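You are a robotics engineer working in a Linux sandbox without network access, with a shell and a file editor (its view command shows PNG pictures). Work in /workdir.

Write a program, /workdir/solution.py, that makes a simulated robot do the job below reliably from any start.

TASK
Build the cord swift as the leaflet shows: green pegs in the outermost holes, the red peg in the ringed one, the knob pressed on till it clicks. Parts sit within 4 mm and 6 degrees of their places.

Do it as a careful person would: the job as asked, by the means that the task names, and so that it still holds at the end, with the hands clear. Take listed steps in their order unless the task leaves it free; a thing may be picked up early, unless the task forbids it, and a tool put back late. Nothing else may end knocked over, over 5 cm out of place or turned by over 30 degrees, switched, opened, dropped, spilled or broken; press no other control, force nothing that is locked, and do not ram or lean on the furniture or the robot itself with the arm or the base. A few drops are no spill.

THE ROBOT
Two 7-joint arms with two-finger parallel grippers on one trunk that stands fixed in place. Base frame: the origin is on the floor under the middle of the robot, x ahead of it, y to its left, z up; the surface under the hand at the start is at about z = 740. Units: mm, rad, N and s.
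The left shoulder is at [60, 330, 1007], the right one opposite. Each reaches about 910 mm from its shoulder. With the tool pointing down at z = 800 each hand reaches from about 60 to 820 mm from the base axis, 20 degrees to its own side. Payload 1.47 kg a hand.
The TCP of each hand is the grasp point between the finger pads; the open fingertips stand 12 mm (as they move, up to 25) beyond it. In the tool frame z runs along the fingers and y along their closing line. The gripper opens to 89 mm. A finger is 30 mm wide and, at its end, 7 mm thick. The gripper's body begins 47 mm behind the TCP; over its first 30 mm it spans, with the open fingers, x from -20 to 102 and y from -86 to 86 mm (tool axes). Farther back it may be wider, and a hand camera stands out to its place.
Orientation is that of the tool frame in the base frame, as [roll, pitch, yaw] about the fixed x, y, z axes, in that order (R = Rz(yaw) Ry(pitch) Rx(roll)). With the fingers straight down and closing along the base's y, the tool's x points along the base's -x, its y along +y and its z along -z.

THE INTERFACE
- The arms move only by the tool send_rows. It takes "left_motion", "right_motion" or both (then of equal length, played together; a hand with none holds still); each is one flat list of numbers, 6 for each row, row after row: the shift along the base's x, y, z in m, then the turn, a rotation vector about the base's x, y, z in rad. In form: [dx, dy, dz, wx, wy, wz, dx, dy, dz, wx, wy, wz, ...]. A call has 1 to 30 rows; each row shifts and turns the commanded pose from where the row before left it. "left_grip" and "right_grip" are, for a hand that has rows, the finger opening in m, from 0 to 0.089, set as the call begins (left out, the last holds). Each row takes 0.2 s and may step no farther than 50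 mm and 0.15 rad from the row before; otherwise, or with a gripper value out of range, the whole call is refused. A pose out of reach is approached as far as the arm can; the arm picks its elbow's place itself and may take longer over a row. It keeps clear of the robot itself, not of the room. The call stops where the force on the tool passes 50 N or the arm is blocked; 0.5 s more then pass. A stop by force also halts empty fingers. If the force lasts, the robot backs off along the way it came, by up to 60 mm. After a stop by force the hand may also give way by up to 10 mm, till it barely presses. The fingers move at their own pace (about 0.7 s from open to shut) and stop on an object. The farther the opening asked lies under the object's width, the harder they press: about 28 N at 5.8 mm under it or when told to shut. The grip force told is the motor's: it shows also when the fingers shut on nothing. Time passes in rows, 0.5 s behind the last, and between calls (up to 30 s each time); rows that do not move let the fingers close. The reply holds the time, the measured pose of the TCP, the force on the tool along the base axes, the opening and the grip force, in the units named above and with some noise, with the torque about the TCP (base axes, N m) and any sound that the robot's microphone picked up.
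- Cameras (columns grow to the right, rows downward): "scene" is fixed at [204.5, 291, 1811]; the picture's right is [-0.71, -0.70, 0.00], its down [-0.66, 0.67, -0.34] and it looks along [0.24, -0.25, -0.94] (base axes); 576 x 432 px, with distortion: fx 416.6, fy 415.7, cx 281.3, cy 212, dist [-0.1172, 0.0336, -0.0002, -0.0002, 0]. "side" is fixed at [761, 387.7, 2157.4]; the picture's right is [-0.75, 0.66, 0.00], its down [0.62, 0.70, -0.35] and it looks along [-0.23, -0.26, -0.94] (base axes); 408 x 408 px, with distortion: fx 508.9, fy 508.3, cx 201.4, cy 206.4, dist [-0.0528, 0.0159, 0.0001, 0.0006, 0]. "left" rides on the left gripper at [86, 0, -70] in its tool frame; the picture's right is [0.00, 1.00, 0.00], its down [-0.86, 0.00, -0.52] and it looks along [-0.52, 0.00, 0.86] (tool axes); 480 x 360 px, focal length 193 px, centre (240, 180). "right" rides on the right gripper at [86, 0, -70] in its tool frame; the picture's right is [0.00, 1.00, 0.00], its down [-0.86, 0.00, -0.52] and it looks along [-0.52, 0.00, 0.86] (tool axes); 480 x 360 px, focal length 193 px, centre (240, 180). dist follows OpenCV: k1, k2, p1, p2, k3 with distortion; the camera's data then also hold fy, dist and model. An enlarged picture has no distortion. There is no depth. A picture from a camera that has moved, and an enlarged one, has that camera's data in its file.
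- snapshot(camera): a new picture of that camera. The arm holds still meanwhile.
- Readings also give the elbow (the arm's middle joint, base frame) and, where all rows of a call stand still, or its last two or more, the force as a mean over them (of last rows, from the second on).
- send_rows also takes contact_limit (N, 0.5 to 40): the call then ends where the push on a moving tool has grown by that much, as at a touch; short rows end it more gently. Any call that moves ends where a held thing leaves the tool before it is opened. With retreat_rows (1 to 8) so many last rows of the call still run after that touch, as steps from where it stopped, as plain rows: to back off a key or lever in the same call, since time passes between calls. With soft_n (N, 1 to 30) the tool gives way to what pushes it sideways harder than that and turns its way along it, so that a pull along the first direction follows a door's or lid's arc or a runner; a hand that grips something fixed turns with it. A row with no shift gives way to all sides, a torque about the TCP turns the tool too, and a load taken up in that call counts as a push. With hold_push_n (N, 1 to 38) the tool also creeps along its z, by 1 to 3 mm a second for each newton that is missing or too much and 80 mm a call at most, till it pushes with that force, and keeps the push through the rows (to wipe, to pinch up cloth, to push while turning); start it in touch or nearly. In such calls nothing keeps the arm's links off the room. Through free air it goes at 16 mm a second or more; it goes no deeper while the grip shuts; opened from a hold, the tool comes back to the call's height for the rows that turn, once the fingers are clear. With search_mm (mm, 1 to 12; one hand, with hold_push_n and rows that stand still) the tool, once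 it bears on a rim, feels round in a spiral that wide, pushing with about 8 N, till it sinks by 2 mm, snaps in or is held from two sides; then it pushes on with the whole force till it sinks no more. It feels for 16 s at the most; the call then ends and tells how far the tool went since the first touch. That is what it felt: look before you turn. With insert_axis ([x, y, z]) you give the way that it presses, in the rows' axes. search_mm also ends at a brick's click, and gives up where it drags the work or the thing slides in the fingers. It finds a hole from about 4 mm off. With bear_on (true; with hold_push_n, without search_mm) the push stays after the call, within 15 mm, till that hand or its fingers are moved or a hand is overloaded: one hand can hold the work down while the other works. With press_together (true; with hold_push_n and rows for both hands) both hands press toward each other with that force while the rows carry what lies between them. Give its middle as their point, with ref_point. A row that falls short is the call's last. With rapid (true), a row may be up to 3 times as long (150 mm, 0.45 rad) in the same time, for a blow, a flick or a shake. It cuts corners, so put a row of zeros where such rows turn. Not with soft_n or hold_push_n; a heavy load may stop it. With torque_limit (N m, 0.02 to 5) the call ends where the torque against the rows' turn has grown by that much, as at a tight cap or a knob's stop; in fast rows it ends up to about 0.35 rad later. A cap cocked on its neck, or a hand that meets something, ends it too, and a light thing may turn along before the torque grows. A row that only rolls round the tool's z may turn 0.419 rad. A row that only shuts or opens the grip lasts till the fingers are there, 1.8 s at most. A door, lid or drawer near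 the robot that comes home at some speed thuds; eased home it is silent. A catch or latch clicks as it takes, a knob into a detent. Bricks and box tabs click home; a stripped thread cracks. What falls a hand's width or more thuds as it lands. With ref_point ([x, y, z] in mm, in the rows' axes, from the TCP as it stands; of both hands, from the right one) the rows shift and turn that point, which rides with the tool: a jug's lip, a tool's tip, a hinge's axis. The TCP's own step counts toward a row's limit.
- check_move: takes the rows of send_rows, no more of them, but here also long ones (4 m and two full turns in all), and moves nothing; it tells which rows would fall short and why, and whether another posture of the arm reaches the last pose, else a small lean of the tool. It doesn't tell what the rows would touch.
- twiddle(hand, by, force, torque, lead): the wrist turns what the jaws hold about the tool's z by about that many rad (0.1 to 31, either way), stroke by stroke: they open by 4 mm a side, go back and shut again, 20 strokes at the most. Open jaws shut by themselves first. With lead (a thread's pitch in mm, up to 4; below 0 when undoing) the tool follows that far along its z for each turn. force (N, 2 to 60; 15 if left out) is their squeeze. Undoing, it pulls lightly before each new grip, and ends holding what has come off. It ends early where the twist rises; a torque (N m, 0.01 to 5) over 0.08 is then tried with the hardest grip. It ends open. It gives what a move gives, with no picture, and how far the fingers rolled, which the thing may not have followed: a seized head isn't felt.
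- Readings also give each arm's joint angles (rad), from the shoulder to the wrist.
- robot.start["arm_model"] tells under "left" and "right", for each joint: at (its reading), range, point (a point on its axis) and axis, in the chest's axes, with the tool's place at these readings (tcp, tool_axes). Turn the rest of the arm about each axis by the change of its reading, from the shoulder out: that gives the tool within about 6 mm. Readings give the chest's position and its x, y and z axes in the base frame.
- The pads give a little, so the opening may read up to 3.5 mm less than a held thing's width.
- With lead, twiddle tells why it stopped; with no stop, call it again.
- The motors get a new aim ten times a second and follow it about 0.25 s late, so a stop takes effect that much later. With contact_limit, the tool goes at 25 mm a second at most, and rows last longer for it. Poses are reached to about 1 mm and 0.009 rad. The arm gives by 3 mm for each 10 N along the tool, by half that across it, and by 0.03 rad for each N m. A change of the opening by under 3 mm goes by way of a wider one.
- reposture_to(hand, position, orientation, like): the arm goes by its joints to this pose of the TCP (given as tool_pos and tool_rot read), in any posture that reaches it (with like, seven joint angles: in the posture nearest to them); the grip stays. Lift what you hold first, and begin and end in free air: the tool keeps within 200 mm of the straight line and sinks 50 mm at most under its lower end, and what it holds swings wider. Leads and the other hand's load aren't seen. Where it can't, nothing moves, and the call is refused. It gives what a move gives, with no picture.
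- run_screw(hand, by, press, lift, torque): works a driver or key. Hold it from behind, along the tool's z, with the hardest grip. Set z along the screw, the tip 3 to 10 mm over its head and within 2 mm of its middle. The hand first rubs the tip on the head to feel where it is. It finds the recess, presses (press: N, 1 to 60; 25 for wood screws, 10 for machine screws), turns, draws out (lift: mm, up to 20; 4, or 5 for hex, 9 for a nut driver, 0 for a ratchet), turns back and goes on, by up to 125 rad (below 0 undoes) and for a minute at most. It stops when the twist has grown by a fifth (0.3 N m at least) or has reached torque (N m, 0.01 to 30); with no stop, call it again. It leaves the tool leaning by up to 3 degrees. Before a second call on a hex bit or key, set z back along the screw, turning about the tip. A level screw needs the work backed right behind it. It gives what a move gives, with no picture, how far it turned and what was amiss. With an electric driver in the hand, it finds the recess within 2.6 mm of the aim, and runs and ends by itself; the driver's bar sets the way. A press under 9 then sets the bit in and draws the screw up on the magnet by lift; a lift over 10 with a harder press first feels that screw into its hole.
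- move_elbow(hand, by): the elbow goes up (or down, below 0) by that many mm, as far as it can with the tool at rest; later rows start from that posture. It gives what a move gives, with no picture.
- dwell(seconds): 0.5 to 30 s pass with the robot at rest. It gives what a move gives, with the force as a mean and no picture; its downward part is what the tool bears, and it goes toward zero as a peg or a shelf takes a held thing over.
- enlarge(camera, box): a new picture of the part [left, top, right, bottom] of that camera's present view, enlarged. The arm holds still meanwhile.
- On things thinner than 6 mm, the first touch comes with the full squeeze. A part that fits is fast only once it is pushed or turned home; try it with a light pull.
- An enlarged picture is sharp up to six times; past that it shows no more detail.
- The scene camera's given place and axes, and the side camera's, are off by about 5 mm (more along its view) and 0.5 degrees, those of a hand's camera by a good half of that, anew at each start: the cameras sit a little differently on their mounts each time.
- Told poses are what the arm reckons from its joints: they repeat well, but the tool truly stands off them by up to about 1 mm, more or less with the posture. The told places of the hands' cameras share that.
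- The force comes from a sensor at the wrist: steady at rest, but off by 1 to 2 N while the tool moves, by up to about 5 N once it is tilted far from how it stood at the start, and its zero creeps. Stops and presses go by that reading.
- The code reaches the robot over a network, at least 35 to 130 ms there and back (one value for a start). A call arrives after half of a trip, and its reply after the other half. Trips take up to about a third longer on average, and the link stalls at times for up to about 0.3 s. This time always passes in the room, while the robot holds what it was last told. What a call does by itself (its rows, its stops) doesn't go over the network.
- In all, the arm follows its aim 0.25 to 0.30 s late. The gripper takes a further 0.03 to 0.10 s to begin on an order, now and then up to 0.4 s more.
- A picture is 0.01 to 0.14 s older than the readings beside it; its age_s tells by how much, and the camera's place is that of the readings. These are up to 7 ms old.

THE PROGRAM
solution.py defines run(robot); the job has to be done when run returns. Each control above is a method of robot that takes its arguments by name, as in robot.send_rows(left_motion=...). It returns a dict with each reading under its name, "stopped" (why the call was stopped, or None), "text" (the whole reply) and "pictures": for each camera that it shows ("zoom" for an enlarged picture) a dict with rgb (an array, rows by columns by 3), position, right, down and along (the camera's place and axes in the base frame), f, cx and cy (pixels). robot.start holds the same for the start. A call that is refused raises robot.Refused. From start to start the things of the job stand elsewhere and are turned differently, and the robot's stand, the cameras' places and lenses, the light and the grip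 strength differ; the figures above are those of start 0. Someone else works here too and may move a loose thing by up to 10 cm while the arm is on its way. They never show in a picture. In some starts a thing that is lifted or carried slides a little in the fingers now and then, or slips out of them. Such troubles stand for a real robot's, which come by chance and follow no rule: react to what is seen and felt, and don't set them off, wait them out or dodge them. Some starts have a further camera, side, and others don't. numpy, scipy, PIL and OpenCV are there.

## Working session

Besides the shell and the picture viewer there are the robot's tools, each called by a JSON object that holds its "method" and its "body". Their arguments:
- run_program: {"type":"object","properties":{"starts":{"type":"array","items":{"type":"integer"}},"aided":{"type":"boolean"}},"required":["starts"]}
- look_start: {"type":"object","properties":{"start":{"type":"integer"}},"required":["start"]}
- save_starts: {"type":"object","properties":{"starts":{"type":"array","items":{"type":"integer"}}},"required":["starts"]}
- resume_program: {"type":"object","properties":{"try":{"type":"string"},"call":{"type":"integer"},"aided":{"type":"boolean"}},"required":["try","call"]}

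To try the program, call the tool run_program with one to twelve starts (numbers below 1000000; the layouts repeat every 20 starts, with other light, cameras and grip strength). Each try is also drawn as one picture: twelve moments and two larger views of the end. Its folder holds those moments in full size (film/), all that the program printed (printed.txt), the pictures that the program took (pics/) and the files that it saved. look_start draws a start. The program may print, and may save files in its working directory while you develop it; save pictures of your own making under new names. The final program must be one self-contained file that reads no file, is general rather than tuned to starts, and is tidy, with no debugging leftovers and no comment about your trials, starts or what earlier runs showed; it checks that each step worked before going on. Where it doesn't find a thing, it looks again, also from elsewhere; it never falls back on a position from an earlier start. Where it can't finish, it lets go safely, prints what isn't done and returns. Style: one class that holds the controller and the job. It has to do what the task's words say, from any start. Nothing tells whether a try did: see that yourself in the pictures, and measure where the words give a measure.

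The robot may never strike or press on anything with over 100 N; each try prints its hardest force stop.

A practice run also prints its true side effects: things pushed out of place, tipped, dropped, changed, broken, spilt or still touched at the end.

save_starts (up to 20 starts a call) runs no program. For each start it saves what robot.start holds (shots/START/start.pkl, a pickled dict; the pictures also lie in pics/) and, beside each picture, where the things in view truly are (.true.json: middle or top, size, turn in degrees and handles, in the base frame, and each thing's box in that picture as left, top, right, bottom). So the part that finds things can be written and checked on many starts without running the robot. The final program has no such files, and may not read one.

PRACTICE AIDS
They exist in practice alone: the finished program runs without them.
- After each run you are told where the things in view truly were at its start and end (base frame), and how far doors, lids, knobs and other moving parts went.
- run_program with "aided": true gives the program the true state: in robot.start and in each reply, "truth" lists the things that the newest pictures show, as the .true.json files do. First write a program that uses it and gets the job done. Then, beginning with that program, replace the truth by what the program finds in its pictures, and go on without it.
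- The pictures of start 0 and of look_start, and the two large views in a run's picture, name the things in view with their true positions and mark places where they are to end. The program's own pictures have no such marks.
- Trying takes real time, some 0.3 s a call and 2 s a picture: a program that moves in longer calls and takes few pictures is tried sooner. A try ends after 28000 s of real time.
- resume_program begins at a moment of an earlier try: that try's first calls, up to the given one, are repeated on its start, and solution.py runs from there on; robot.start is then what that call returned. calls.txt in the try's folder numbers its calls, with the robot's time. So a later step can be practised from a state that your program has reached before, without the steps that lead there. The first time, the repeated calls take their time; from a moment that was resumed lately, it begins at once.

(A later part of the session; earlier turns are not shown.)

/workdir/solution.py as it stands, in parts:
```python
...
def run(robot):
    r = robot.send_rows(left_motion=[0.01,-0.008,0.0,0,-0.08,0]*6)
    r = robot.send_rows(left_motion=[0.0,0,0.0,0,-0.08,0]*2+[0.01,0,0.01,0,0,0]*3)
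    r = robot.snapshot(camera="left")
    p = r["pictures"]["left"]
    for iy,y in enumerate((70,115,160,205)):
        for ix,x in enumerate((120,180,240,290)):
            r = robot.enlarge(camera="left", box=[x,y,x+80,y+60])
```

View /workdir/v/leaf.png

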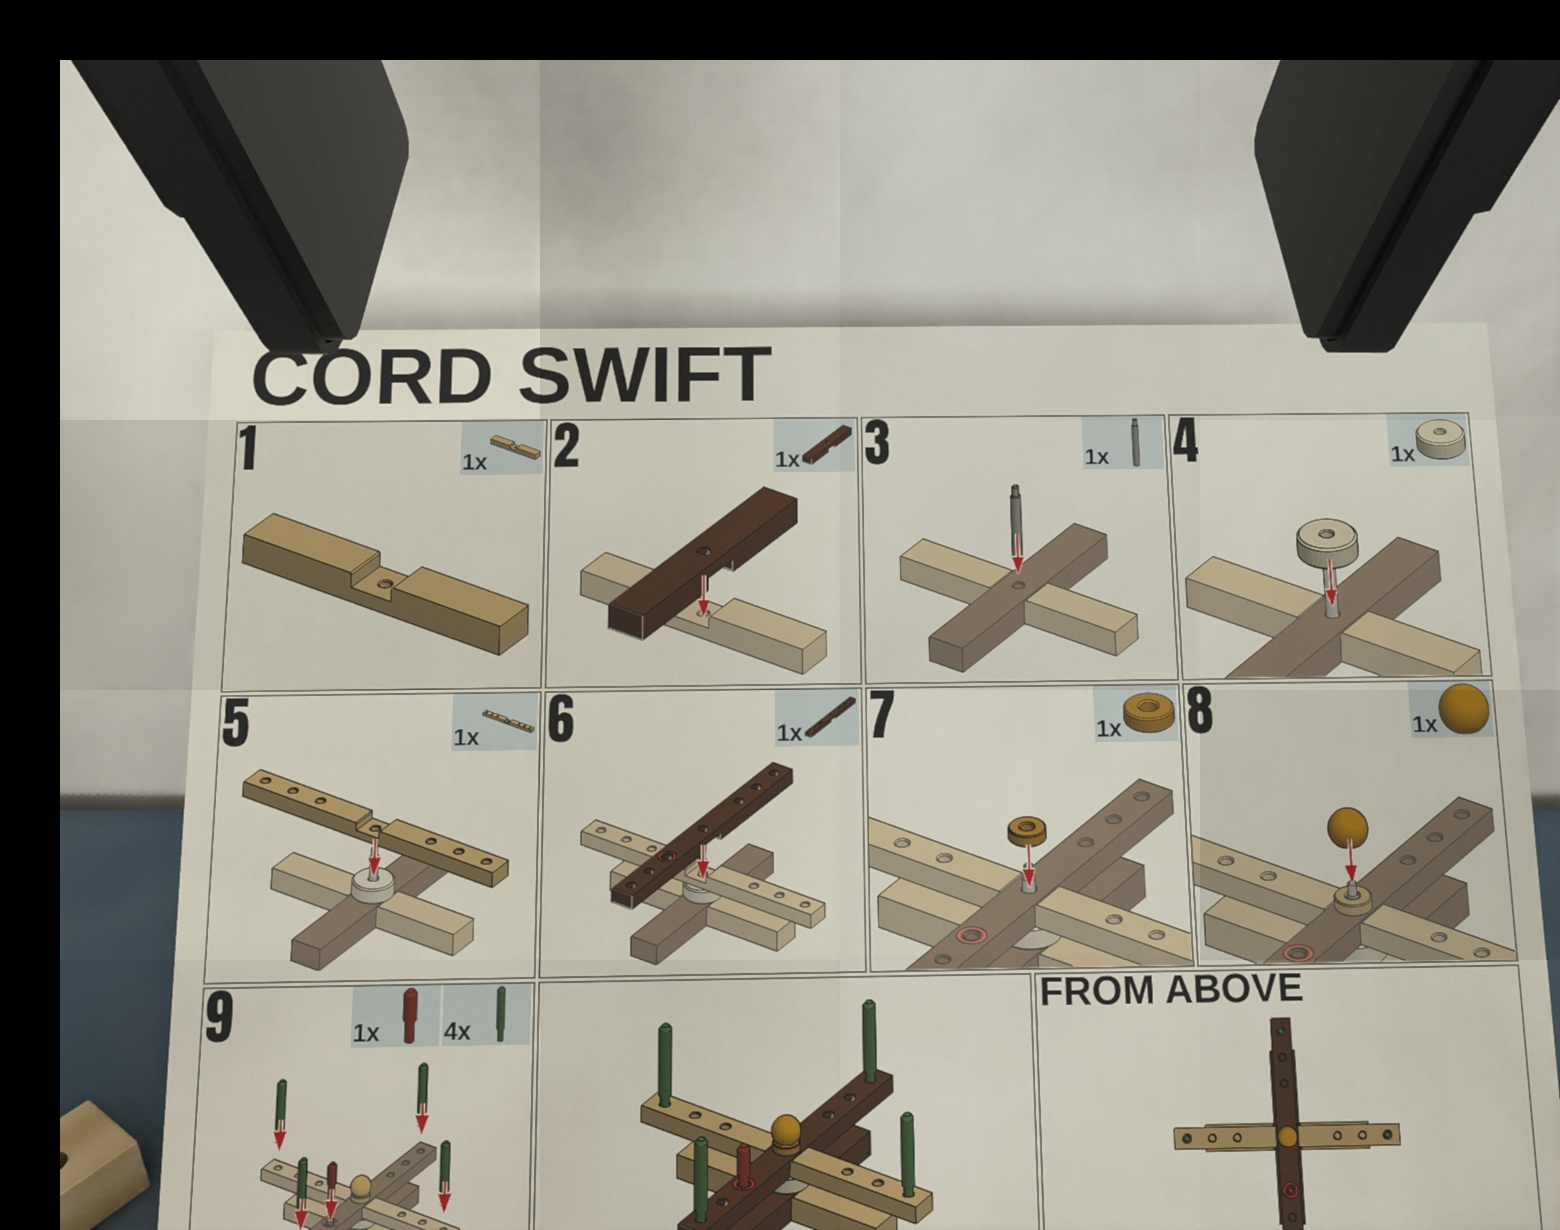

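```bash
cd /workdir; cat > lay.py <<'EOF'
import json,glob,pickle,numpy as np,cv2
def things(s):
    T={}
    for f in glob.glob(f'/workdir/shots/{s}/pics/*.true.json'):
        for t in json.load(open(f))['things']:
            T[(t['name'],tuple(t['centre']))]=t
    return list(T.values())
if __name__=='__main__':
    tiles=[]
    col={'pale swift foot':(120,190,230),'dark swift foot':(40,60,110),'pale swift arm':(150,220,250),'dark swift arm':(60,60,170),'white spacer':(200,200,200),'long green peg':(0,160,0),'short red peg':(0,0,255),'brass collar':(0,140,200),'steel axle':(90,90,90),'yellow ball knob':(0,220,255),'cord swift leaflet':(255,200,200),'peg block':(100,150,180)}
    for s in range(20):
        im=np.full((330,400,3),255,np.uint8)
        def P(x,y): return (int(200-y*0.28),int(320-x*0.28))
        for sy in (330,-330):
            cv2.circle(im,P(60,sy),int(760*.28),(220,220,220),1); cv2.circle(im,P(60,sy),4,(0,0,0),-1)
        T=things(s)
        T.sort(key=lambda t:-t['size'][0]*t['size'][1])
        for t in T:
            a=np.radians(t['yaw']);c=t['centre'];L,W=t['size'][:2]
            pts=[P(c[0]+i*L/2*np.cos(a)-j*W/2*np.sin(a),c[1]+i*L/2*np.sin(a)+j*W/2*np.cos(a)) for i,j in((1,1),(1,-1),(-1,-1),(-1,1))]
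            cv2.fillPoly(im,[np.array(pts)],col.get(t['name'],(255,0,255)))
            if t['name'] not in col: print(s,t)
        cv2.putText(im,str(s),(5,20),0,.7,(0,0,0),2)
        cv2.rectangle(im,(0,0),(399,329),(0,0,0),1)
        tiles.append(im)
        st=pickle.load(open(f'/workdir/shots/{s}/start.pkl','rb'))
        print(s,len(T),list(st['pictures']),st['pictures']['scene']['position'],st['pictures']['scene']['rgb'].shape, set((t['name'][:10],tuple(t['size']),t['foot_top_z'][0],t['tilt']) for t in T)-set((t['name'][:10],tuple(t['size']),t['foot_top_z'][0],t['tilt']) for t in things(0)))
    cv2.imwrite('v/lay.png',np.vstack([np.hstack(tiles[i*4:i*4+4]) for i in range(5)]))
EOF
python3 lay.py
```

```text
0 15 ['scene', 'right', 'left', 'side'] [ 204.5  291.  1811. ] (432, 576, 3) set()
1 14 ['scene', 'right', 'left', 'side'] [ 152.2 -716.9 1127.7] (432, 576, 3) set()
2 14 ['scene', 'right', 'left', 'side'] [ 358.6 -794.2 1084.3] (432, 576, 3) set()
3 14 ['scene', 'right', 'left', 'side'] [  18.6 -675.  1198.9] (432, 576, 3) set()
4 14 ['scene', 'right', 'left', 'side'] [ -29.  -640.6 1224. ] (432, 576, 3) set()
5 14 ['scene', 'right', 'left', 'side'] [ -95.1 -693.2 1142.8] (432, 576, 3) set()Traceback (most recent call last):
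  File "/workdir/lay.py", line 17, in <module>
    T.sort(key=lambda t:-t['size'][0]*t['size'][1])
    ~~~~~~^^^^^^^^^^^^^^^^^^^^^^^^^^^^^^^^^^^^^^^^^
  File "/workdir/lay.py", line 17, in <lambda>
    T.sort(key=lambda t:-t['size'][0]*t['size'][1])
                         ~^^^^^^^^
KeyError: 'size'
```

View /workdir/v/lay.png

```text
The path /workdir/v/lay.png does not exist. Please provide a valid path.
```

```bash
cd /workdir; python3 - <<'EOF'
from lay import *
for s in range(20):
    for t in things(s):
        if 'size' not in t: print(s,t)
EOF
sed -i "s/T=things(s)/T=[t for t in things(s) if 'size' in t]/" lay.py; python3 lay.py
```

```text
6 {'name': 'left unit top drawer', 'centre': [753.0, -915.0, 936.0], 'handles': [[514.0, -674.0, 946.0], [514.0, -1156.0, 946.0]], 'moves': 'slides', 'axis': [-1.0, 0.0, 0.0], 'now': 0.0, 'shut_open': [0.0, 420.0]}
6 {'name': 'left unit second drawer', 'centre': [753.0, -915.0, 791.0], 'handles': [[514.0, -674.0, 800.0], [514.0, -1156.0, 800.0]], 'moves': 'slides', 'axis': [-1.0, 0.0, 0.0], 'now': 0.0, 'shut_open': [0.0, 420.0]}
0 15 ['scene', 'right', 'left', 'side'] [ 204.5  291.  1811. ] (432, 576, 3) set()
1 14 ['scene', 'right', 'left', 'side'] [ 152.2 -716.9 1127.7] (432, 576, 3) set()
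2 14 ['scene', 'right', 'left', 'side'] [ 358.6 -794.2 1084.3] (432, 576, 3) set()
3 14 ['scene', 'right', 'left', 'side'] [  18.6 -675.  1198.9] (432, 576, 3) set()
4 14 ['scene', 'right', 'left', 'side'] [ -29.  -640.6 1224. ] (432, 576, 3) set()
5 14 ['scene', 'right', 'left', 'side'] [ -95.1 -693.2 1142.8] (432, 576, 3) set()
6 {'name': 'battery charger', 'centre': [787.0, -670.0, 1103.0], 'size': [150.0, 125.0, 56.0], 'yaw': -90.0, 'tilt': 0, 'foot_top_z': [1075.0, 1131.0]}
6 14 ['scene', 'right', 'left', 'side'] [ 246.1  -36.4 2310. ] (432, 576, 3) {('battery ch', (150.0, 125.0, 56.0), 1075.0, 0)}
7 15 ['scene', 'right', 'left', 'side'] [ 131.9 -810.6 1254.7] (432, 576, 3) set()
8 13 ['scene', 'right', 'left', 'side'] [ -62.  -862.2 1183.7] (432, 576, 3) set()
9 13 ['scene', 'right', 'left', 'side'] [  37.8 -970.3 1219.7] (432, 576, 3) set()
10 15 ['scene', 'right', 'left', 'side'] [ 166.8 -771.7 1230.5] (432, 576, 3) set()
11 15 ['scene', 'right', 'left', 'side'] [ 146.5 -707.3 1241. ] (432, 576, 3) set()
12 13 ['scene', 'right', 'left', 'side'] [  80.2 -866.4 1307. ] (432, 576, 3) set()
13 {'name': 'battery charger', 'centre': [687.0, -670.0, 1103.0], 'size': [150.0, 125.0, 56.0], 'yaw': -90.0, 'tilt': 0, 'foot_top_z': [1075.0, 1131.0]}
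13 14 ['scene', 'right', 'left', 'side'] [ -48.1 -812.  1285.9] (432, 576, 3) {('battery ch', (150.0, 125.0, 56.0), 1075.0, 0)}
14 14 ['scene', 'right', 'left', 'side'] [ -41.  -660.1 1211.6] (432, 576, 3) set()
15 14 ['scene', 'right', 'left', 'side'] [ -826.  -1579.7  1462.9] (432, 576, 3) set()
16 15 ['scene', 'right', 'left', 'side'] [  37.7 -781.7 1158.8] (432, 576, 3) set()
17 14 ['scene', 'right', 'left', 'side'] [ 446.    39.8 1767.8] (432, 576, 3) set()
18 14 ['scene', 'right', 'left', 'side'] [ 221.7 -729.5 1065.1] (432, 576, 3) set()
19 15 ['scene', 'right', 'left', 'side'] [ -87.2 -645.2 1094.6] (432, 576, 3) set()
```

View /workdir/v/lay.png

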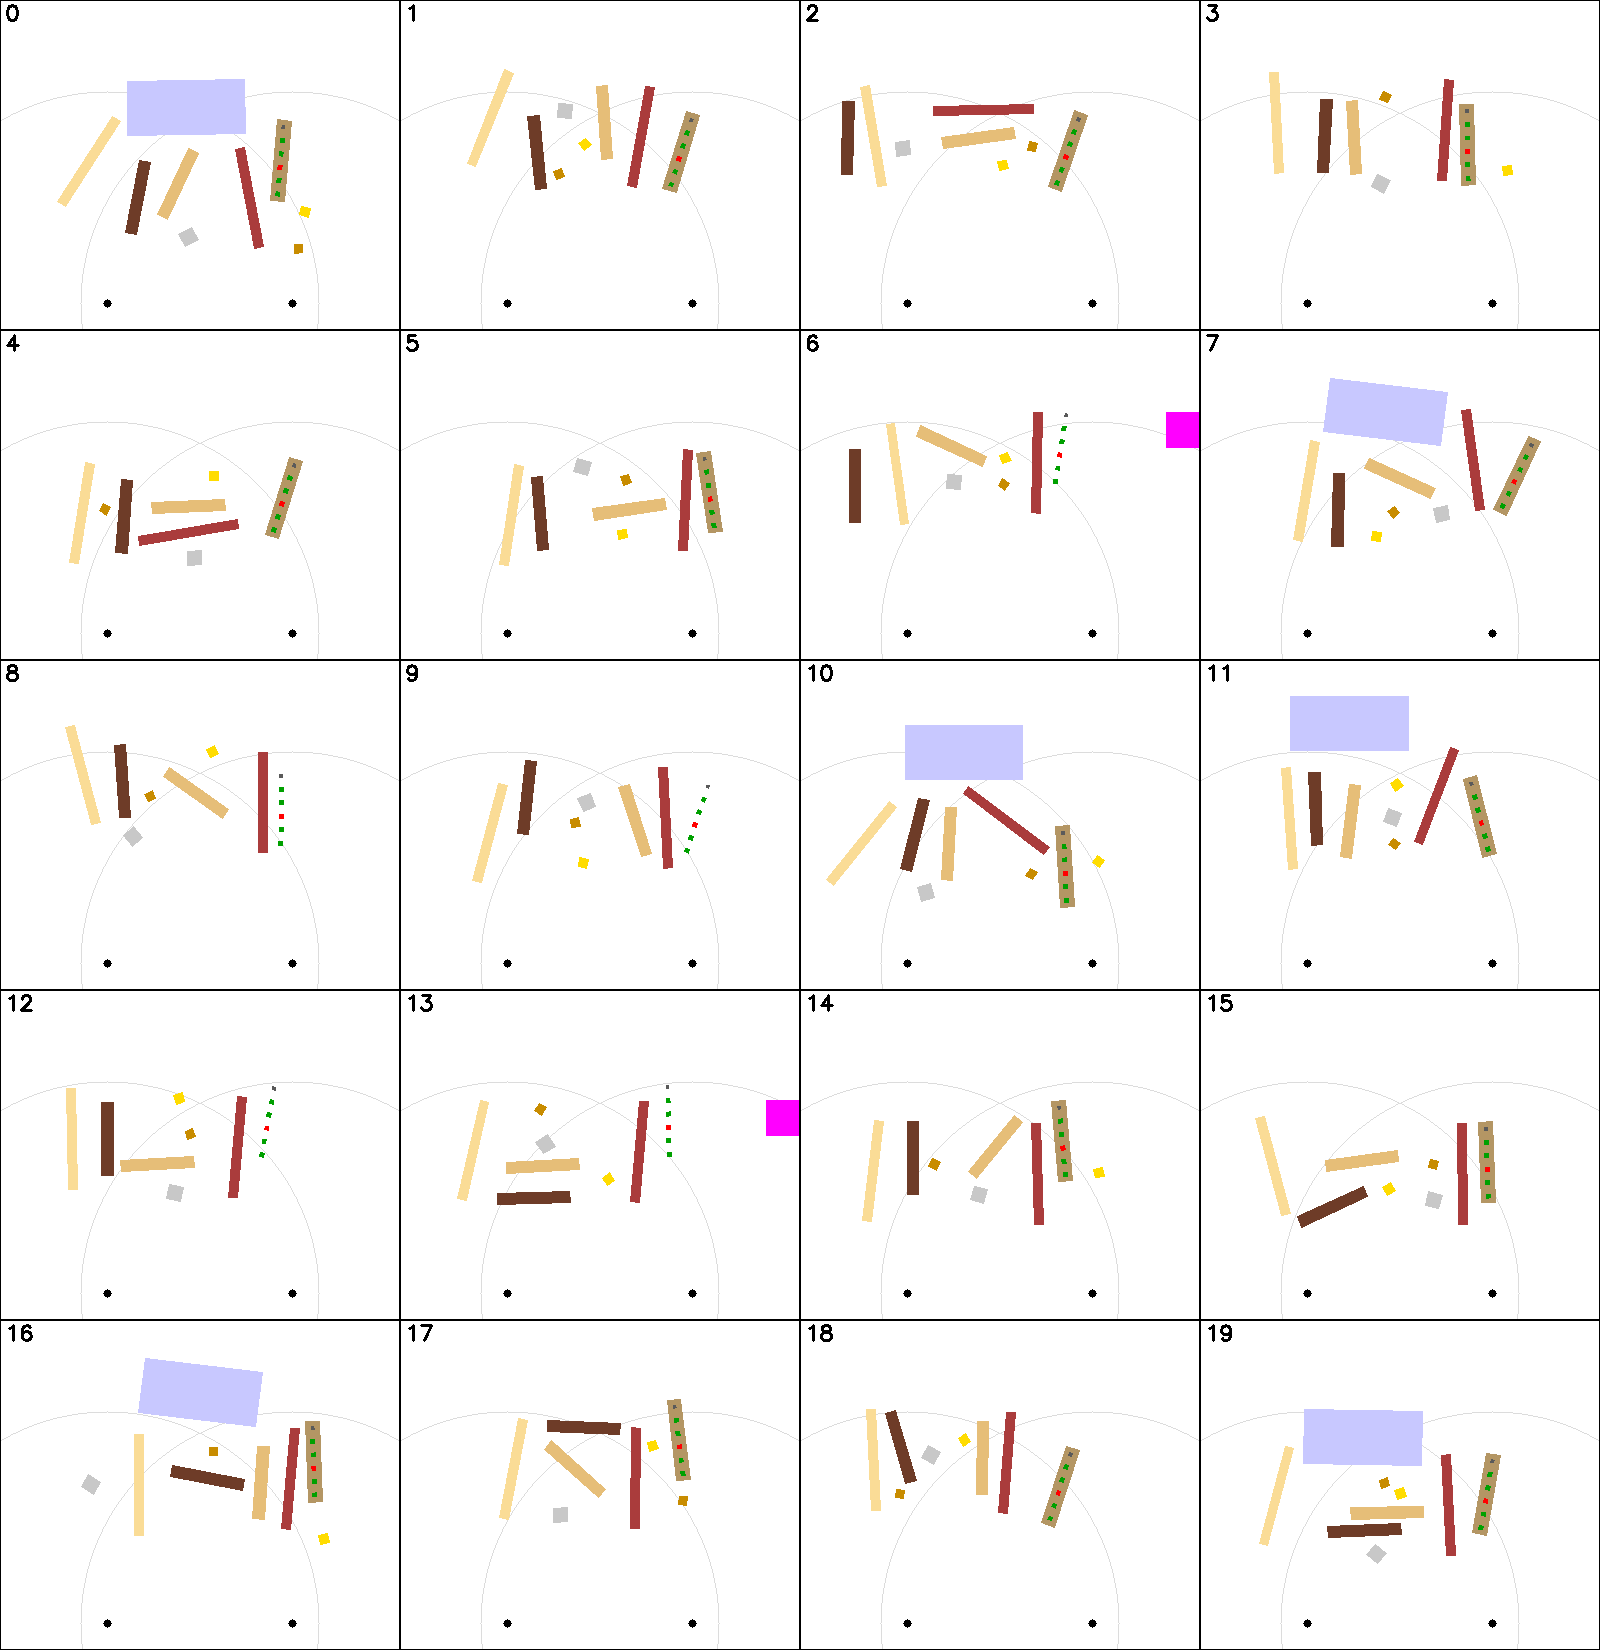

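```bash
cd /workdir; python3 - <<'EOF'
import pickle,cv2,numpy as np
for cam in ('left','right','scene','side'):
    t=[]
    for s in range(20):
        st=pickle.load(open(f'shots/{s}/start.pkl','rb'))
        im=cv2.resize(st['pictures'][cam]['rgb'][:,:,::-1],(400,300),interpolation=cv2.INTER_AREA)
        cv2.putText(im,str(s),(5,20),0,.7,(255,0,255),2);t.append(im)
    cv2.imwrite(f'v/all_{cam}.png',np.vstack([np.hstack(t[i*4:i*4+4]) for i in range(5)]))
EOF
```

```text
(no output)
```

View /workdir/v/all_right.png

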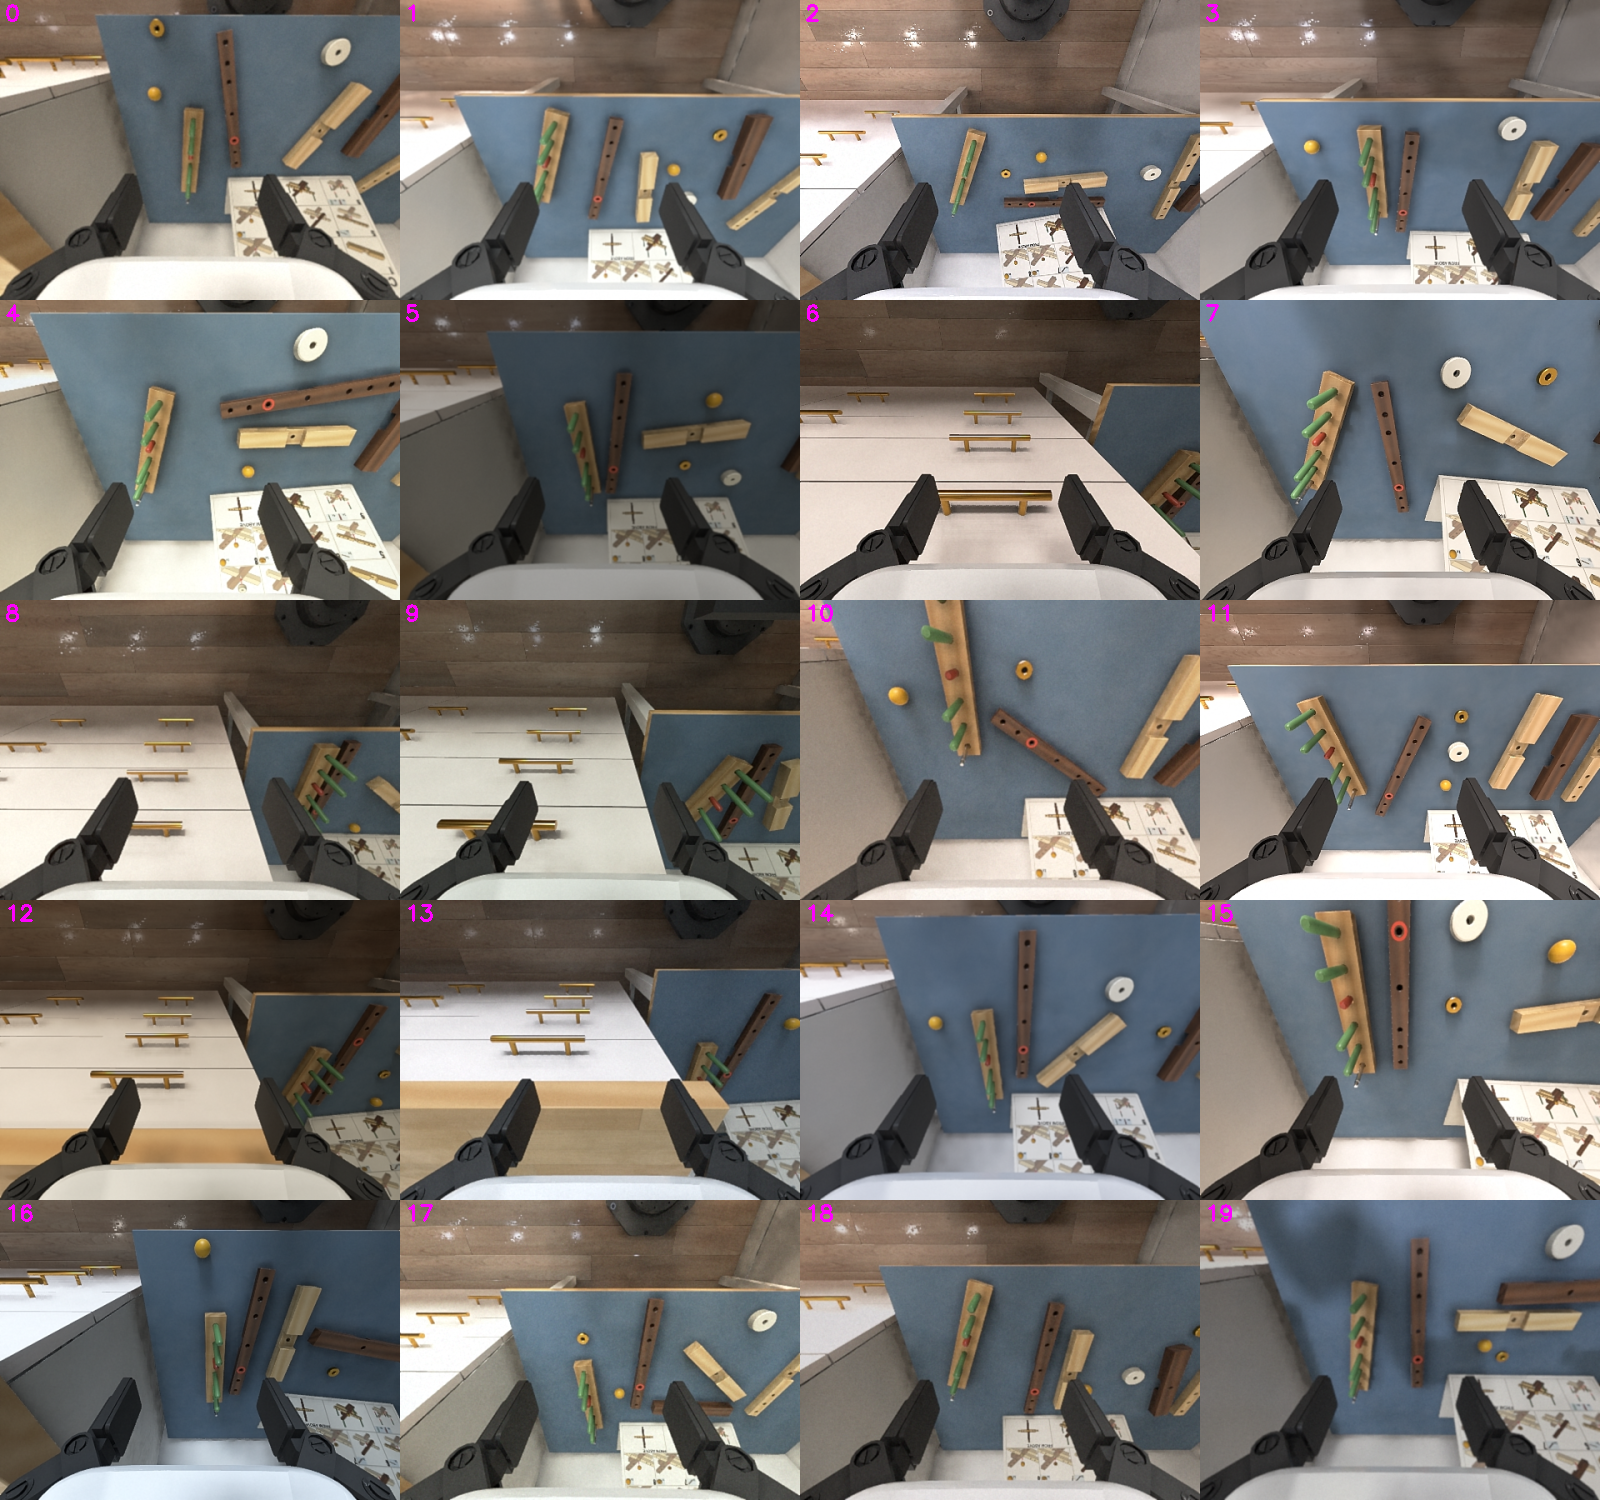

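View /workdir/v/all_scene.png

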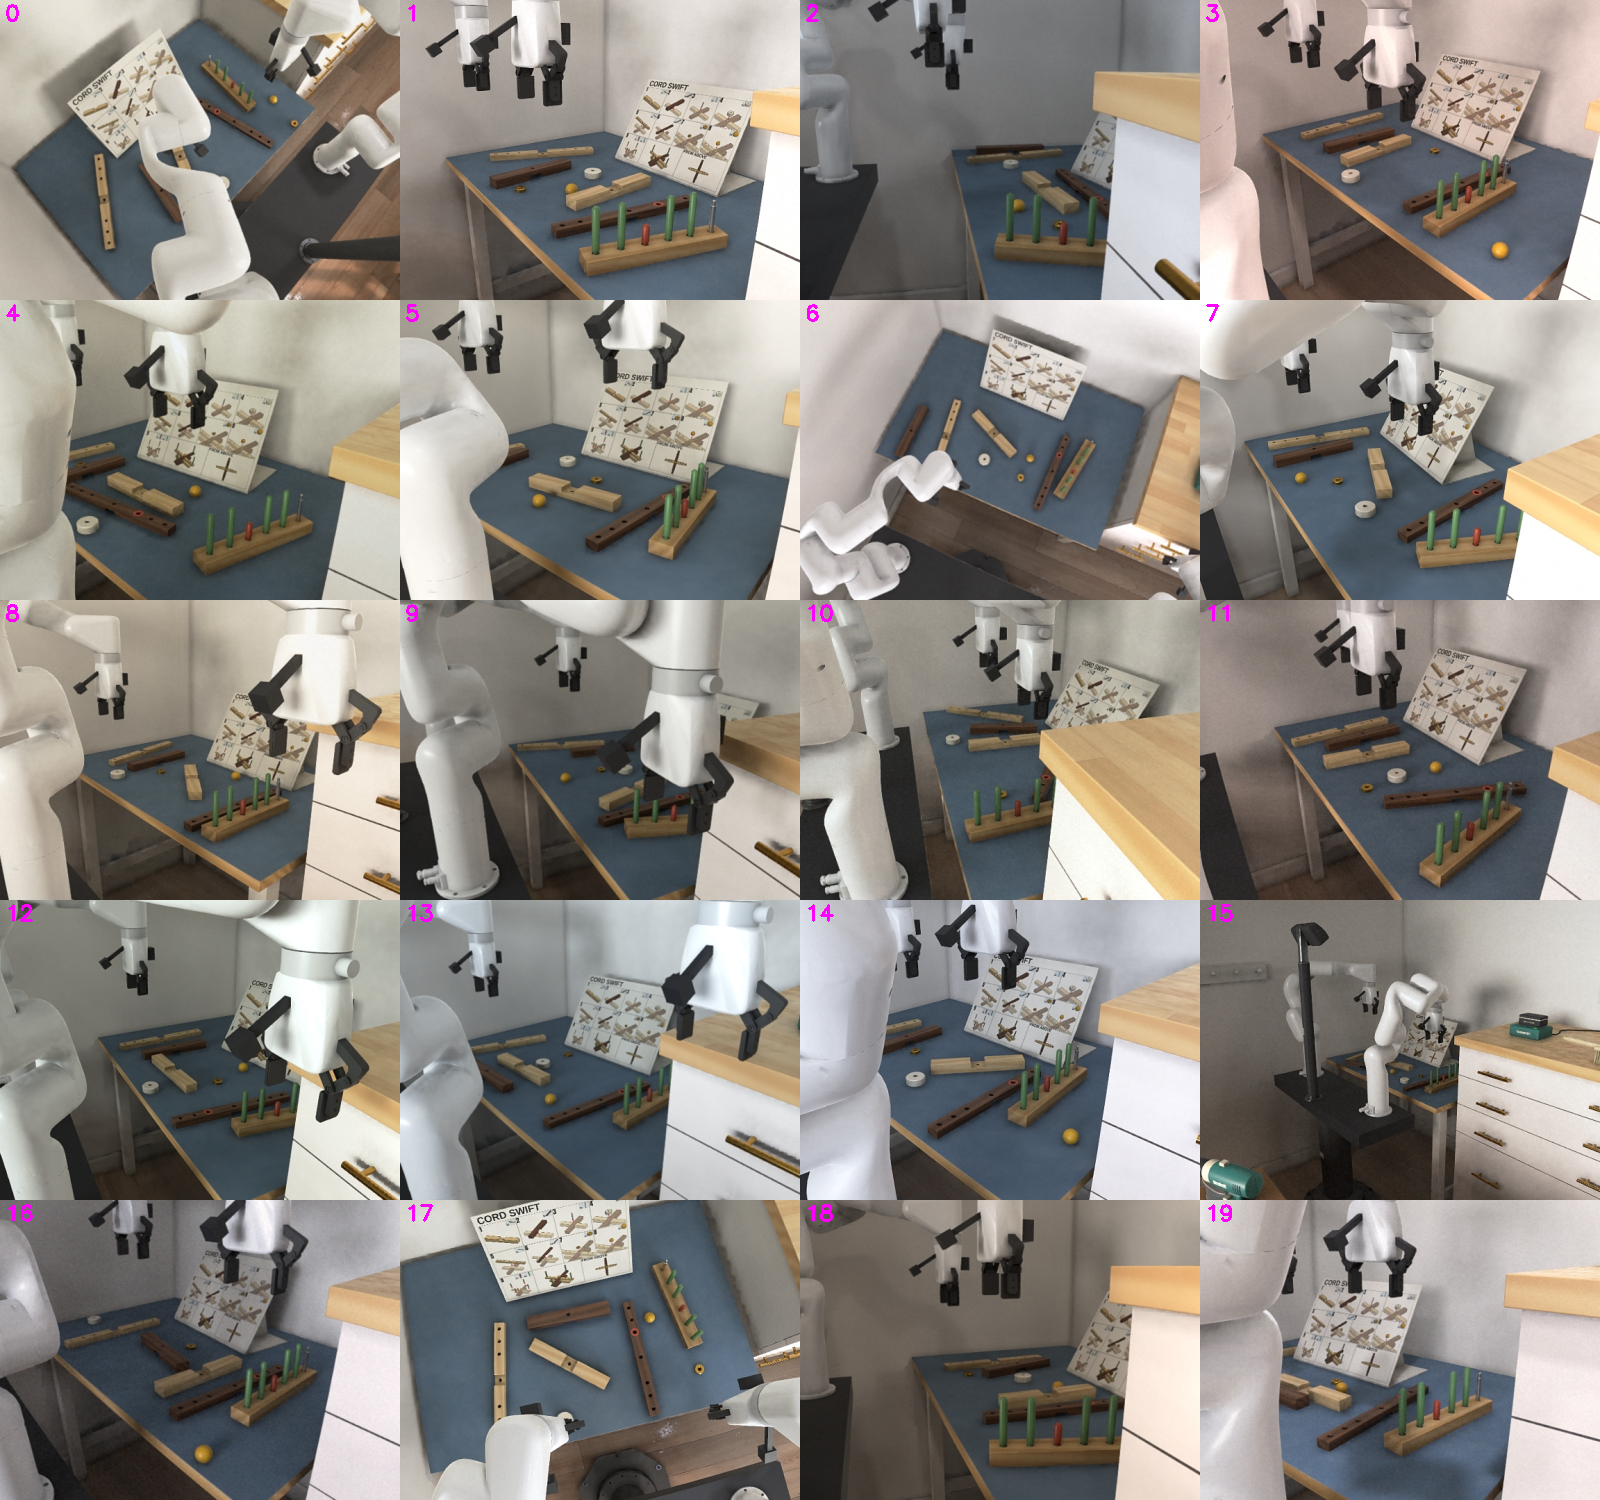

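```bash
cd /workdir
python3 - <<'EOF'
from lay import *
for s in range(20):
    st=pickle.load(open(f'shots/{s}/start.pkl','rb'))
    T={t['name']:t for t in things(s)}
    print(s,st['left_tool_pos'],st['left_tool_rot'],st['left_joint angles'][6],'|',st['right_tool_pos'],st['right_tool_rot'],st['right_joint angles'],T['steel axle']['centre'][:2], T.get('cord swift leaflet',{}).get('centre'))
EOF
cat > solution.py <<'EOF'
import numpy as np, cv2, time, pickle
from scipy.spatial.transform import Rotation as Rot
def Rz(a): return Rot.from_rotvec([0,0,a]).as_matrix()
DOWN=np.diag([-1.,1,-1])
class C:
    def __init__(s,robot):
        s.r=robot; s.last=robot.start; s.log=[]
    def pose(s,h): return np.array(s.last[h+'_tool_pos']),Rot.from_euler('xyz',s.last[h+'_tool_rot']).as_matrix()
    def go(s,h,p,R,grip=None,turn=None,**k):
        p0,R0=s.pose(h); w=Rot.from_matrix(R@R0.T).as_rotvec(); d=np.array(p)-p0
        n=int(max(np.linalg.norm(d)/30,np.linalg.norm(w)/.12))+1
        kw={h+'_motion':[float(x) for x in list(d/1000/n)+list(w/n)]*n}
        if grip is not None: kw[h+'_grip']=grip/1000
        s.last=s.r.send_rows(**kw,**k)
        p1,R1=s.pose(h)
        print(h,np.round(p,1),'err',np.round(p1-p,1),np.round(Rot.from_matrix(R1@R.T).as_rotvec(),4),s.last['stopped'],s.last[h+'_joint angles'],s.last[h+'_width'],round(time.time()%1e4,1))
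    def look(s,h,P,size=120,tag=''):
        pic=s.r.snapshot(camera=h)['pictures'][h]
        v=np.array(P)-pic['position']; z=v@pic['along']
        u=pic['cx']+pic['f']*(v@pic['right'])/z; w=pic['cy']+pic['f']*(v@pic['down'])/z
        l=int(np.clip(u-size/2,0,480-size)); t=int(np.clip(w-size*3/8,0,360-size*.75))
        z=s.r.enlarge(camera=h,box=[l,t,l+size,int(t+size*.75)])['pictures']['zoom']
        s.log.append((tag,pic,z,s.last))
def run(robot):
    c=C(robot); T={t['name']:t for t in robot.start['truth']['things']} if isinstance(robot.start['truth'],dict) else {t['name']:t for t in robot.start['truth']}
    def over(h,name,dx=0,hgt=45,size=160,along=0):
        t=T[name]; a=np.radians(t['yaw']); P=np.array(t['centre'],float); P[2]=t['foot_top_z'][1]
        P[:2]+=along*np.array([np.cos(a),np.sin(a)])
        p0,_=c.pose(h)
        c.go(h,[p0[0],p0[1],930],DOWN)
        c.go(h,[P[0]+55,P[1],930],DOWN)
        c.go(h,[P[0]+55,P[1],max(P[2]+hgt,0)],DOWN)
        c.go(h,[P[0]+55,P[1],max(P[2]+hgt,0)],DOWN)
        c.look(h,P,size,name)
    over('left','pale swift foot')
    over('left','white spacer')
    over('left','dark swift foot')
    over('left','pale swift arm')
    over('left','pale swift arm',along=-120,size=240)
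    over('right','brass collar',size=80)
    over('right','yellow ball knob',size=80,hgt=100)
    over('right','dark swift arm',along=100,hgt=120,size=200)
    over('right','steel axle',hgt=60,size=120)
    pickle.dump(c.log,open('log.pkl','wb'))
EOF
```

```text
0 [450.9, 103.3, 1041.4] [-3.141, 0.0, -3.142] -2.62 | [383.0, -260.3, 1094.8] [-3.141, 0.003, -3.142] [1.3, -0.752, -0.703, 2.112, -0.461, 1.639, -2.429] [689.0, -298.0] [759.0, 49.0, 873.0]
1 [431.8, 165.9, 1032.3] [3.142, 0.0, -3.142] -2.67 | [436.3, -155.4, 1039.7] [-3.141, 0.0, 3.14] [1.45, -0.363, -0.871, 2.053, -0.283, 1.339, -2.459] [714.0, -326.0] None
2 [416.4, 202.1, 1025.6] [3.142, 0.0, -3.141] -2.707 | [366.7, -135.1, 1087.3] [-3.14, 0.0, -3.138] [1.044, -0.421, -0.374, 2.073, -0.152, 1.466, -2.428] [717.0, -281.0] None
3 [430.9, 169.8, 1058.1] [3.14, -0.003, -3.139] -2.672 | [427.5, -178.0, 1011.5] [3.14, 0.0, -3.142] [1.431, -0.456, -0.883, 2.176, -0.361, 1.285, -2.433] [746.0, -240.0] None
4 [414.1, 206.5, 1052.7] [-3.142, 0.0, -3.141] -2.714 | [424.2, -184.2, 1036.2] [3.14, -0.002, 3.142] [1.422, -0.487, -0.852, 2.126, -0.367, 1.365, -2.431] [659.0, -336.0] None
5 [384.8, 71.6, 1061.4] [3.141, 0.0, 3.141] -2.466 | [405.7, -347.5, 1066.2] [3.142, 0.002, -3.141] [-1.07, -0.675, 0.728, 2.166, 0.429, 1.518, 2.656] [683.0, -374.0] None
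6 [412.0, 210.7, 1024.3] [3.141, 0.0, 3.142] -2.716 | [460.0, -655.8, 1002.7] [-3.141, 0.0, 3.141] [-0.63, 0.134, -0.056, 1.775, 0.007, 1.232, 2.452] [838.0, -237.0] None
7 [442.3, 136.6, 1006.7] [-3.141, 0.0, -3.141] -2.641 | [543.4, -249.2, 998.5] [3.142, 0.0, -3.141] [-1.18, 0.51, 1.593, 1.866, -0.527, 1.325, -2.583] [731.0, -470.0] [850.0, 52.0, 873.0]
8 [444.6, 129.1, 992.3] [3.141, 0.0, 3.141] -2.627 | [340.6, -615.6, 1050.1] [-3.142, -0.001, -3.14] [-0.949, -0.269, 0.138, 2.079, 0.037, 1.332, 2.314] [729.0, -290.0] None
9 [451.3, 100.7, 1045.7] [-3.141, 0.0, 3.142] -2.616 | [309.8, -642.9, 1002.6] [3.14, 0.0, 3.141] [-0.733, -0.255, -0.15, 2.201, -0.04, 1.196, 2.279] [690.0, -385.0] None
10 [426.5, 180.1, 1025.7] [3.142, 0.0, -3.142] -2.686 | [436.4, -154.9, 1001.5] [3.142, 0.0, 3.14] [1.454, -0.347, -0.904, 2.149, -0.288, 1.227, -2.461] [525.0, -226.0] [811.0, 128.0, 873.0]
11 [584.0, 290.3, 1010.9] [3.138, 0.002, -3.141] -2.662 | [445.4, -125.8, 1038.9] [-3.142, 0.0, 3.142] [0.817, -0.154, -0.305, 1.991, -0.047, 1.295, -2.615] [701.0, -256.0] [916.0, 180.0, 873.0]
12 [424.6, 183.6, 1048.2] [-3.142, 0.002, -3.142] -2.573 | [379.2, -572.3, 1079.6] [-3.141, 0.0, -3.141] [-0.838, -0.267, 0.161, 1.991, 0.044, 1.415, 2.454] [791.0, -264.0] None
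13 [440.5, 264.1, 1027.1] [3.141, 0.0, 3.14] -2.587 | [379.3, -571.7, 1111.6] [-3.142, 0.0, -3.142] [-0.822, -0.257, 0.147, 1.89, 0.037, 1.506, 2.459] [796.0, -241.0] None
14 [442.0, 139.1, 1026.0] [-3.141, 0.002, -3.142] -2.642 | [420.7, -193.6, 1061.8] [3.141, 0.002, 3.14] [1.422, -0.525, -0.827, 2.075, -0.382, 1.449, -2.424] [723.0, -212.0] None
15 [408.4, 217.2, 1094.2] [3.142, 0.0, -3.141] -2.637 | [516.6, -220.5, 986.3] [-3.141, 0.002, 3.14] [-1.262, 0.436, 1.684, 1.979, -0.459, 1.248, -2.55] [647.0, -306.0] None
16 [494.1, -27.6, 1053.8] [-3.141, 0.0, 3.142] -2.421 | [457.8, -448.3, 1052.3] [3.141, 0.0, 3.142] [-1.436, -0.424, 0.951, 2.012, 0.347, 1.398, 2.55] [757.0, -402.0] [884.0, -2.0, 873.0]
17 [436.1, 154.4, 1057.7] [3.142, 0.0, 3.142] -2.658 | [390.6, -249.0, 1056.4] [3.141, -0.002, 3.138] [1.299, -0.724, -0.75, 2.204, -0.468, 1.52, -2.423] [833.0, -267.0] None
18 [445.6, 276.7, 987.1] [3.141, -0.002, -3.14] -2.56 | [443.2, -134.2, 1036.5] [-3.141, 0.0, -3.142] [0.962, -0.187, -0.447, 2.019, -0.084, 1.29, -2.599] [663.0, -252.0] None
19 [441.3, 139.1, 1009.3] [-3.138, 0.0, -3.14] -2.644 | [407.7, -217.5, 1032.8] [3.136, 0.0, -3.141] [1.374, -0.63, -0.822, 2.208, -0.449, 1.408, -2.409] [638.0, -330.0] [722.0, 133.0, 873.0]
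```

{"method": "run_program", "body": {"starts": [0], "aided": true}}

```text
start 0: the program ran to its end; ended at 54 s after 54 calls; force stops 0; side effects: none; picture: runs/005_start0/film.png
truly, at the start (base frame, mm): pale swift foot middle [485.0, 78.0, 754.0], turned 155.0 degrees; dark swift foot middle [437.0, 223.0, 754.0], turned -11.0 degrees; white spacer middle [296.0, 41.0, 750.0], turned 30.0 degrees; pale swift arm middle [566.0, 397.0, 750.0], turned -33.0 degrees; dark swift arm middle [435.0, -177.0, 750.0], turned 11.0 degrees; long green peg middle [450.0, -278.0, 803.0], turned -95.0 degrees; long green peg middle [498.0, -282.0, 803.0], turned -95.0 degrees; long green peg middle [593.0, -290.0, 803.0], turned -95.0 degrees; long green peg middle [641.0, -294.0, 803.0], turned -95.0 degrees; short red peg middle [545.0, -286.0, 778.0], turned -95.0 degrees; brass collar middle [254.0, -352.0, 745.0], turned -178.0 degrees; steel axle middle [689.0, -298.0, 792.0], turned -95.0 degrees; yellow ball knob middle [387.0, -375.0, 754.0], turned 74.0 degrees; cord swift leaflet middle [759.0, 49.0, 873.0], turned -89.0 degrees; peg block middle [569.0, -288.0, 754.0], turned -5.0 degrees
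truly, at the end (base frame, mm): pale swift foot middle [485.0, 78.0, 754.0], turned 155.0 degrees; dark swift foot middle [437.0, 223.0, 754.0], turned -11.0 degrees; white spacer middle [296.0, 41.0, 750.0], turned 30.0 degrees; pale swift arm middle [566.0, 397.0, 750.0], turned -33.0 degrees; dark swift arm middle [435.0, -177.0, 750.0], turned 11.0 degrees; long green peg middle [450.0, -278.0, 803.0], turned -95.0 degrees; long green peg middle [498.0, -282.0, 803.0], turned -95.0 degrees; long green peg middle [593.0, -290.0, 803.0], turned -95.0 degrees; long green peg middle [641.0, -294.0, 803.0], turned -95.0 degrees; short red peg middle [545.0, -286.0, 778.0], turned -95.0 degrees; brass collar middle [254.0, -352.0, 745.0], turned -178.0 degrees; steel axle middle [689.0, -298.0, 792.0], turned -95.0 degrees; yellow ball knob middle [387.0, -375.0, 754.0], turned 74.0 degrees; peg block middle [569.0, -288.0, 754.0], turned -5.0 degrees; cord swift leaflet middle [759.0, 49.0, 873.0], turned -89.0 degrees
1 0.1 0. ] [ 0.0016 -0.005  -0.0016] None [0.895, -1.154, -0.798, 2.735, -0.723, 1.447, -2.534] 88.7 6100.5
right [ 309. -352.  795.] err [-0.6  0.   0.1] [-0.0016  0.005   0.0006] None [0.949, -0.935, -1.269, 2.913, -1.122, 1.025, -2.45] 88.7 6102.8
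right [ 309. -352.  795.] err [0.5 0.4 0.2] [-0.0016  0.002   0.0006] None [0.951, -0.934, -1.272, 2.913, -1.126, 1.021, -2.449] 88.7 6103.6
right [ 309.5 -351.6  930. ] err [ 0.2 -0.1 -0.6] [ 0.0036 -0.003  -0.0006] None [0.892, -1.145, -0.798, 2.733, -0.716, 1.44, -2.541] 88.7 6106.2
right [ 442. -375.  930.] err [ 0.7 -0.4  0.4] [-0.0016  0.003   0.0006] None [1.272, -0.784, -1.189, 2.342, -0.757, 1.265, -2.642] 88.7 6107.6
right [ 442. -375.  867.] err [-0.1  0.3  0.7] [-0.0016  0.002   0.0006] None [1.34, -0.764, -1.367, 2.431, -0.866, 1.1, -2.601] 88.7 6109.5
right [ 442. -375.  867.] err [-0.6  0.1 -0.8] [ 0.0036 -0.005   0.0004] None [1.333, -0.77, -1.368, 2.438, -0.873, 1.089, -2.601] 88.7 6110.3
right [ 441.4 -374.9  930. ] err [-0.3 -0.7  0.5] [-0.0016 -0.002   0.0004] None [1.26, -0.787, -1.18, 2.351, -0.761, 1.262, -2.642] 88.7 6112.5
right [ 588.2 -157.9  930. ] err [ 0.7  0.5 -0.6] [-0.0016  0.003  -0.0016] None [2.494, -0.703, -1.883, 1.695, -0.698, 1.279, -2.377] 88.7 6114.0
right [ 588.2 -157.9  880. ] err [-0.6 -0.2  0.1] [-0.0016  0.002   0.0016] None [2.503, -0.763, -1.932, 1.766, -0.773, 1.183, -2.335] 88.7 6115.5
right [ 588.2 -157.9  880. ] err [ 0.2 -0.1 -0.4] [-0.0016  0.002  -0.0006] None [2.506, -0.764, -1.934, 1.765, -0.775, 1.183, -2.335] 88.7 6116.3
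right [ 588.4 -158.   930. ] err [-0.5 -0.7  0.5] [ 0.0056 -0.007   0.0004] None [2.473, -0.695, -1.873, 1.716, -0.695, 1.26, -2.381] 88.7 6118.3
right [ 744. -298.  930.] err [-52.4  46.8   2. ] [ 0.0016 -0.     -0.0004] stopped in row 7 (right hand): the arm was blocked (forearm on something outside); the commanded pose is now the measured one [2.623, -0.909, -2.025, 1.243, -0.796, 1.442, -2.63] 88.7 6119.6
right [ 744. -298.  895.] err [-45.2  41.8  39.1] [-0.0076 -0.016   0.0035] stopped in row 2 (right hand): the arm was blocked (forearm on something outside); the commanded pose is now the measured one [2.648, -0.887, -2.08, 1.223, -0.766, 1.419, -2.658] 88.7 6121.1
right [ 744. -298.  895.] err [-35.5  30.7  31.6] [-0.0156 -0.016   0.0015] stopped in row 3 (right hand): the arm was blocked (forearm on something outside); the commanded pose is now the measured one [2.665, -0.918, -2.098, 1.175, -0.785, 1.428, -2.681] 88.7 6122.5
```

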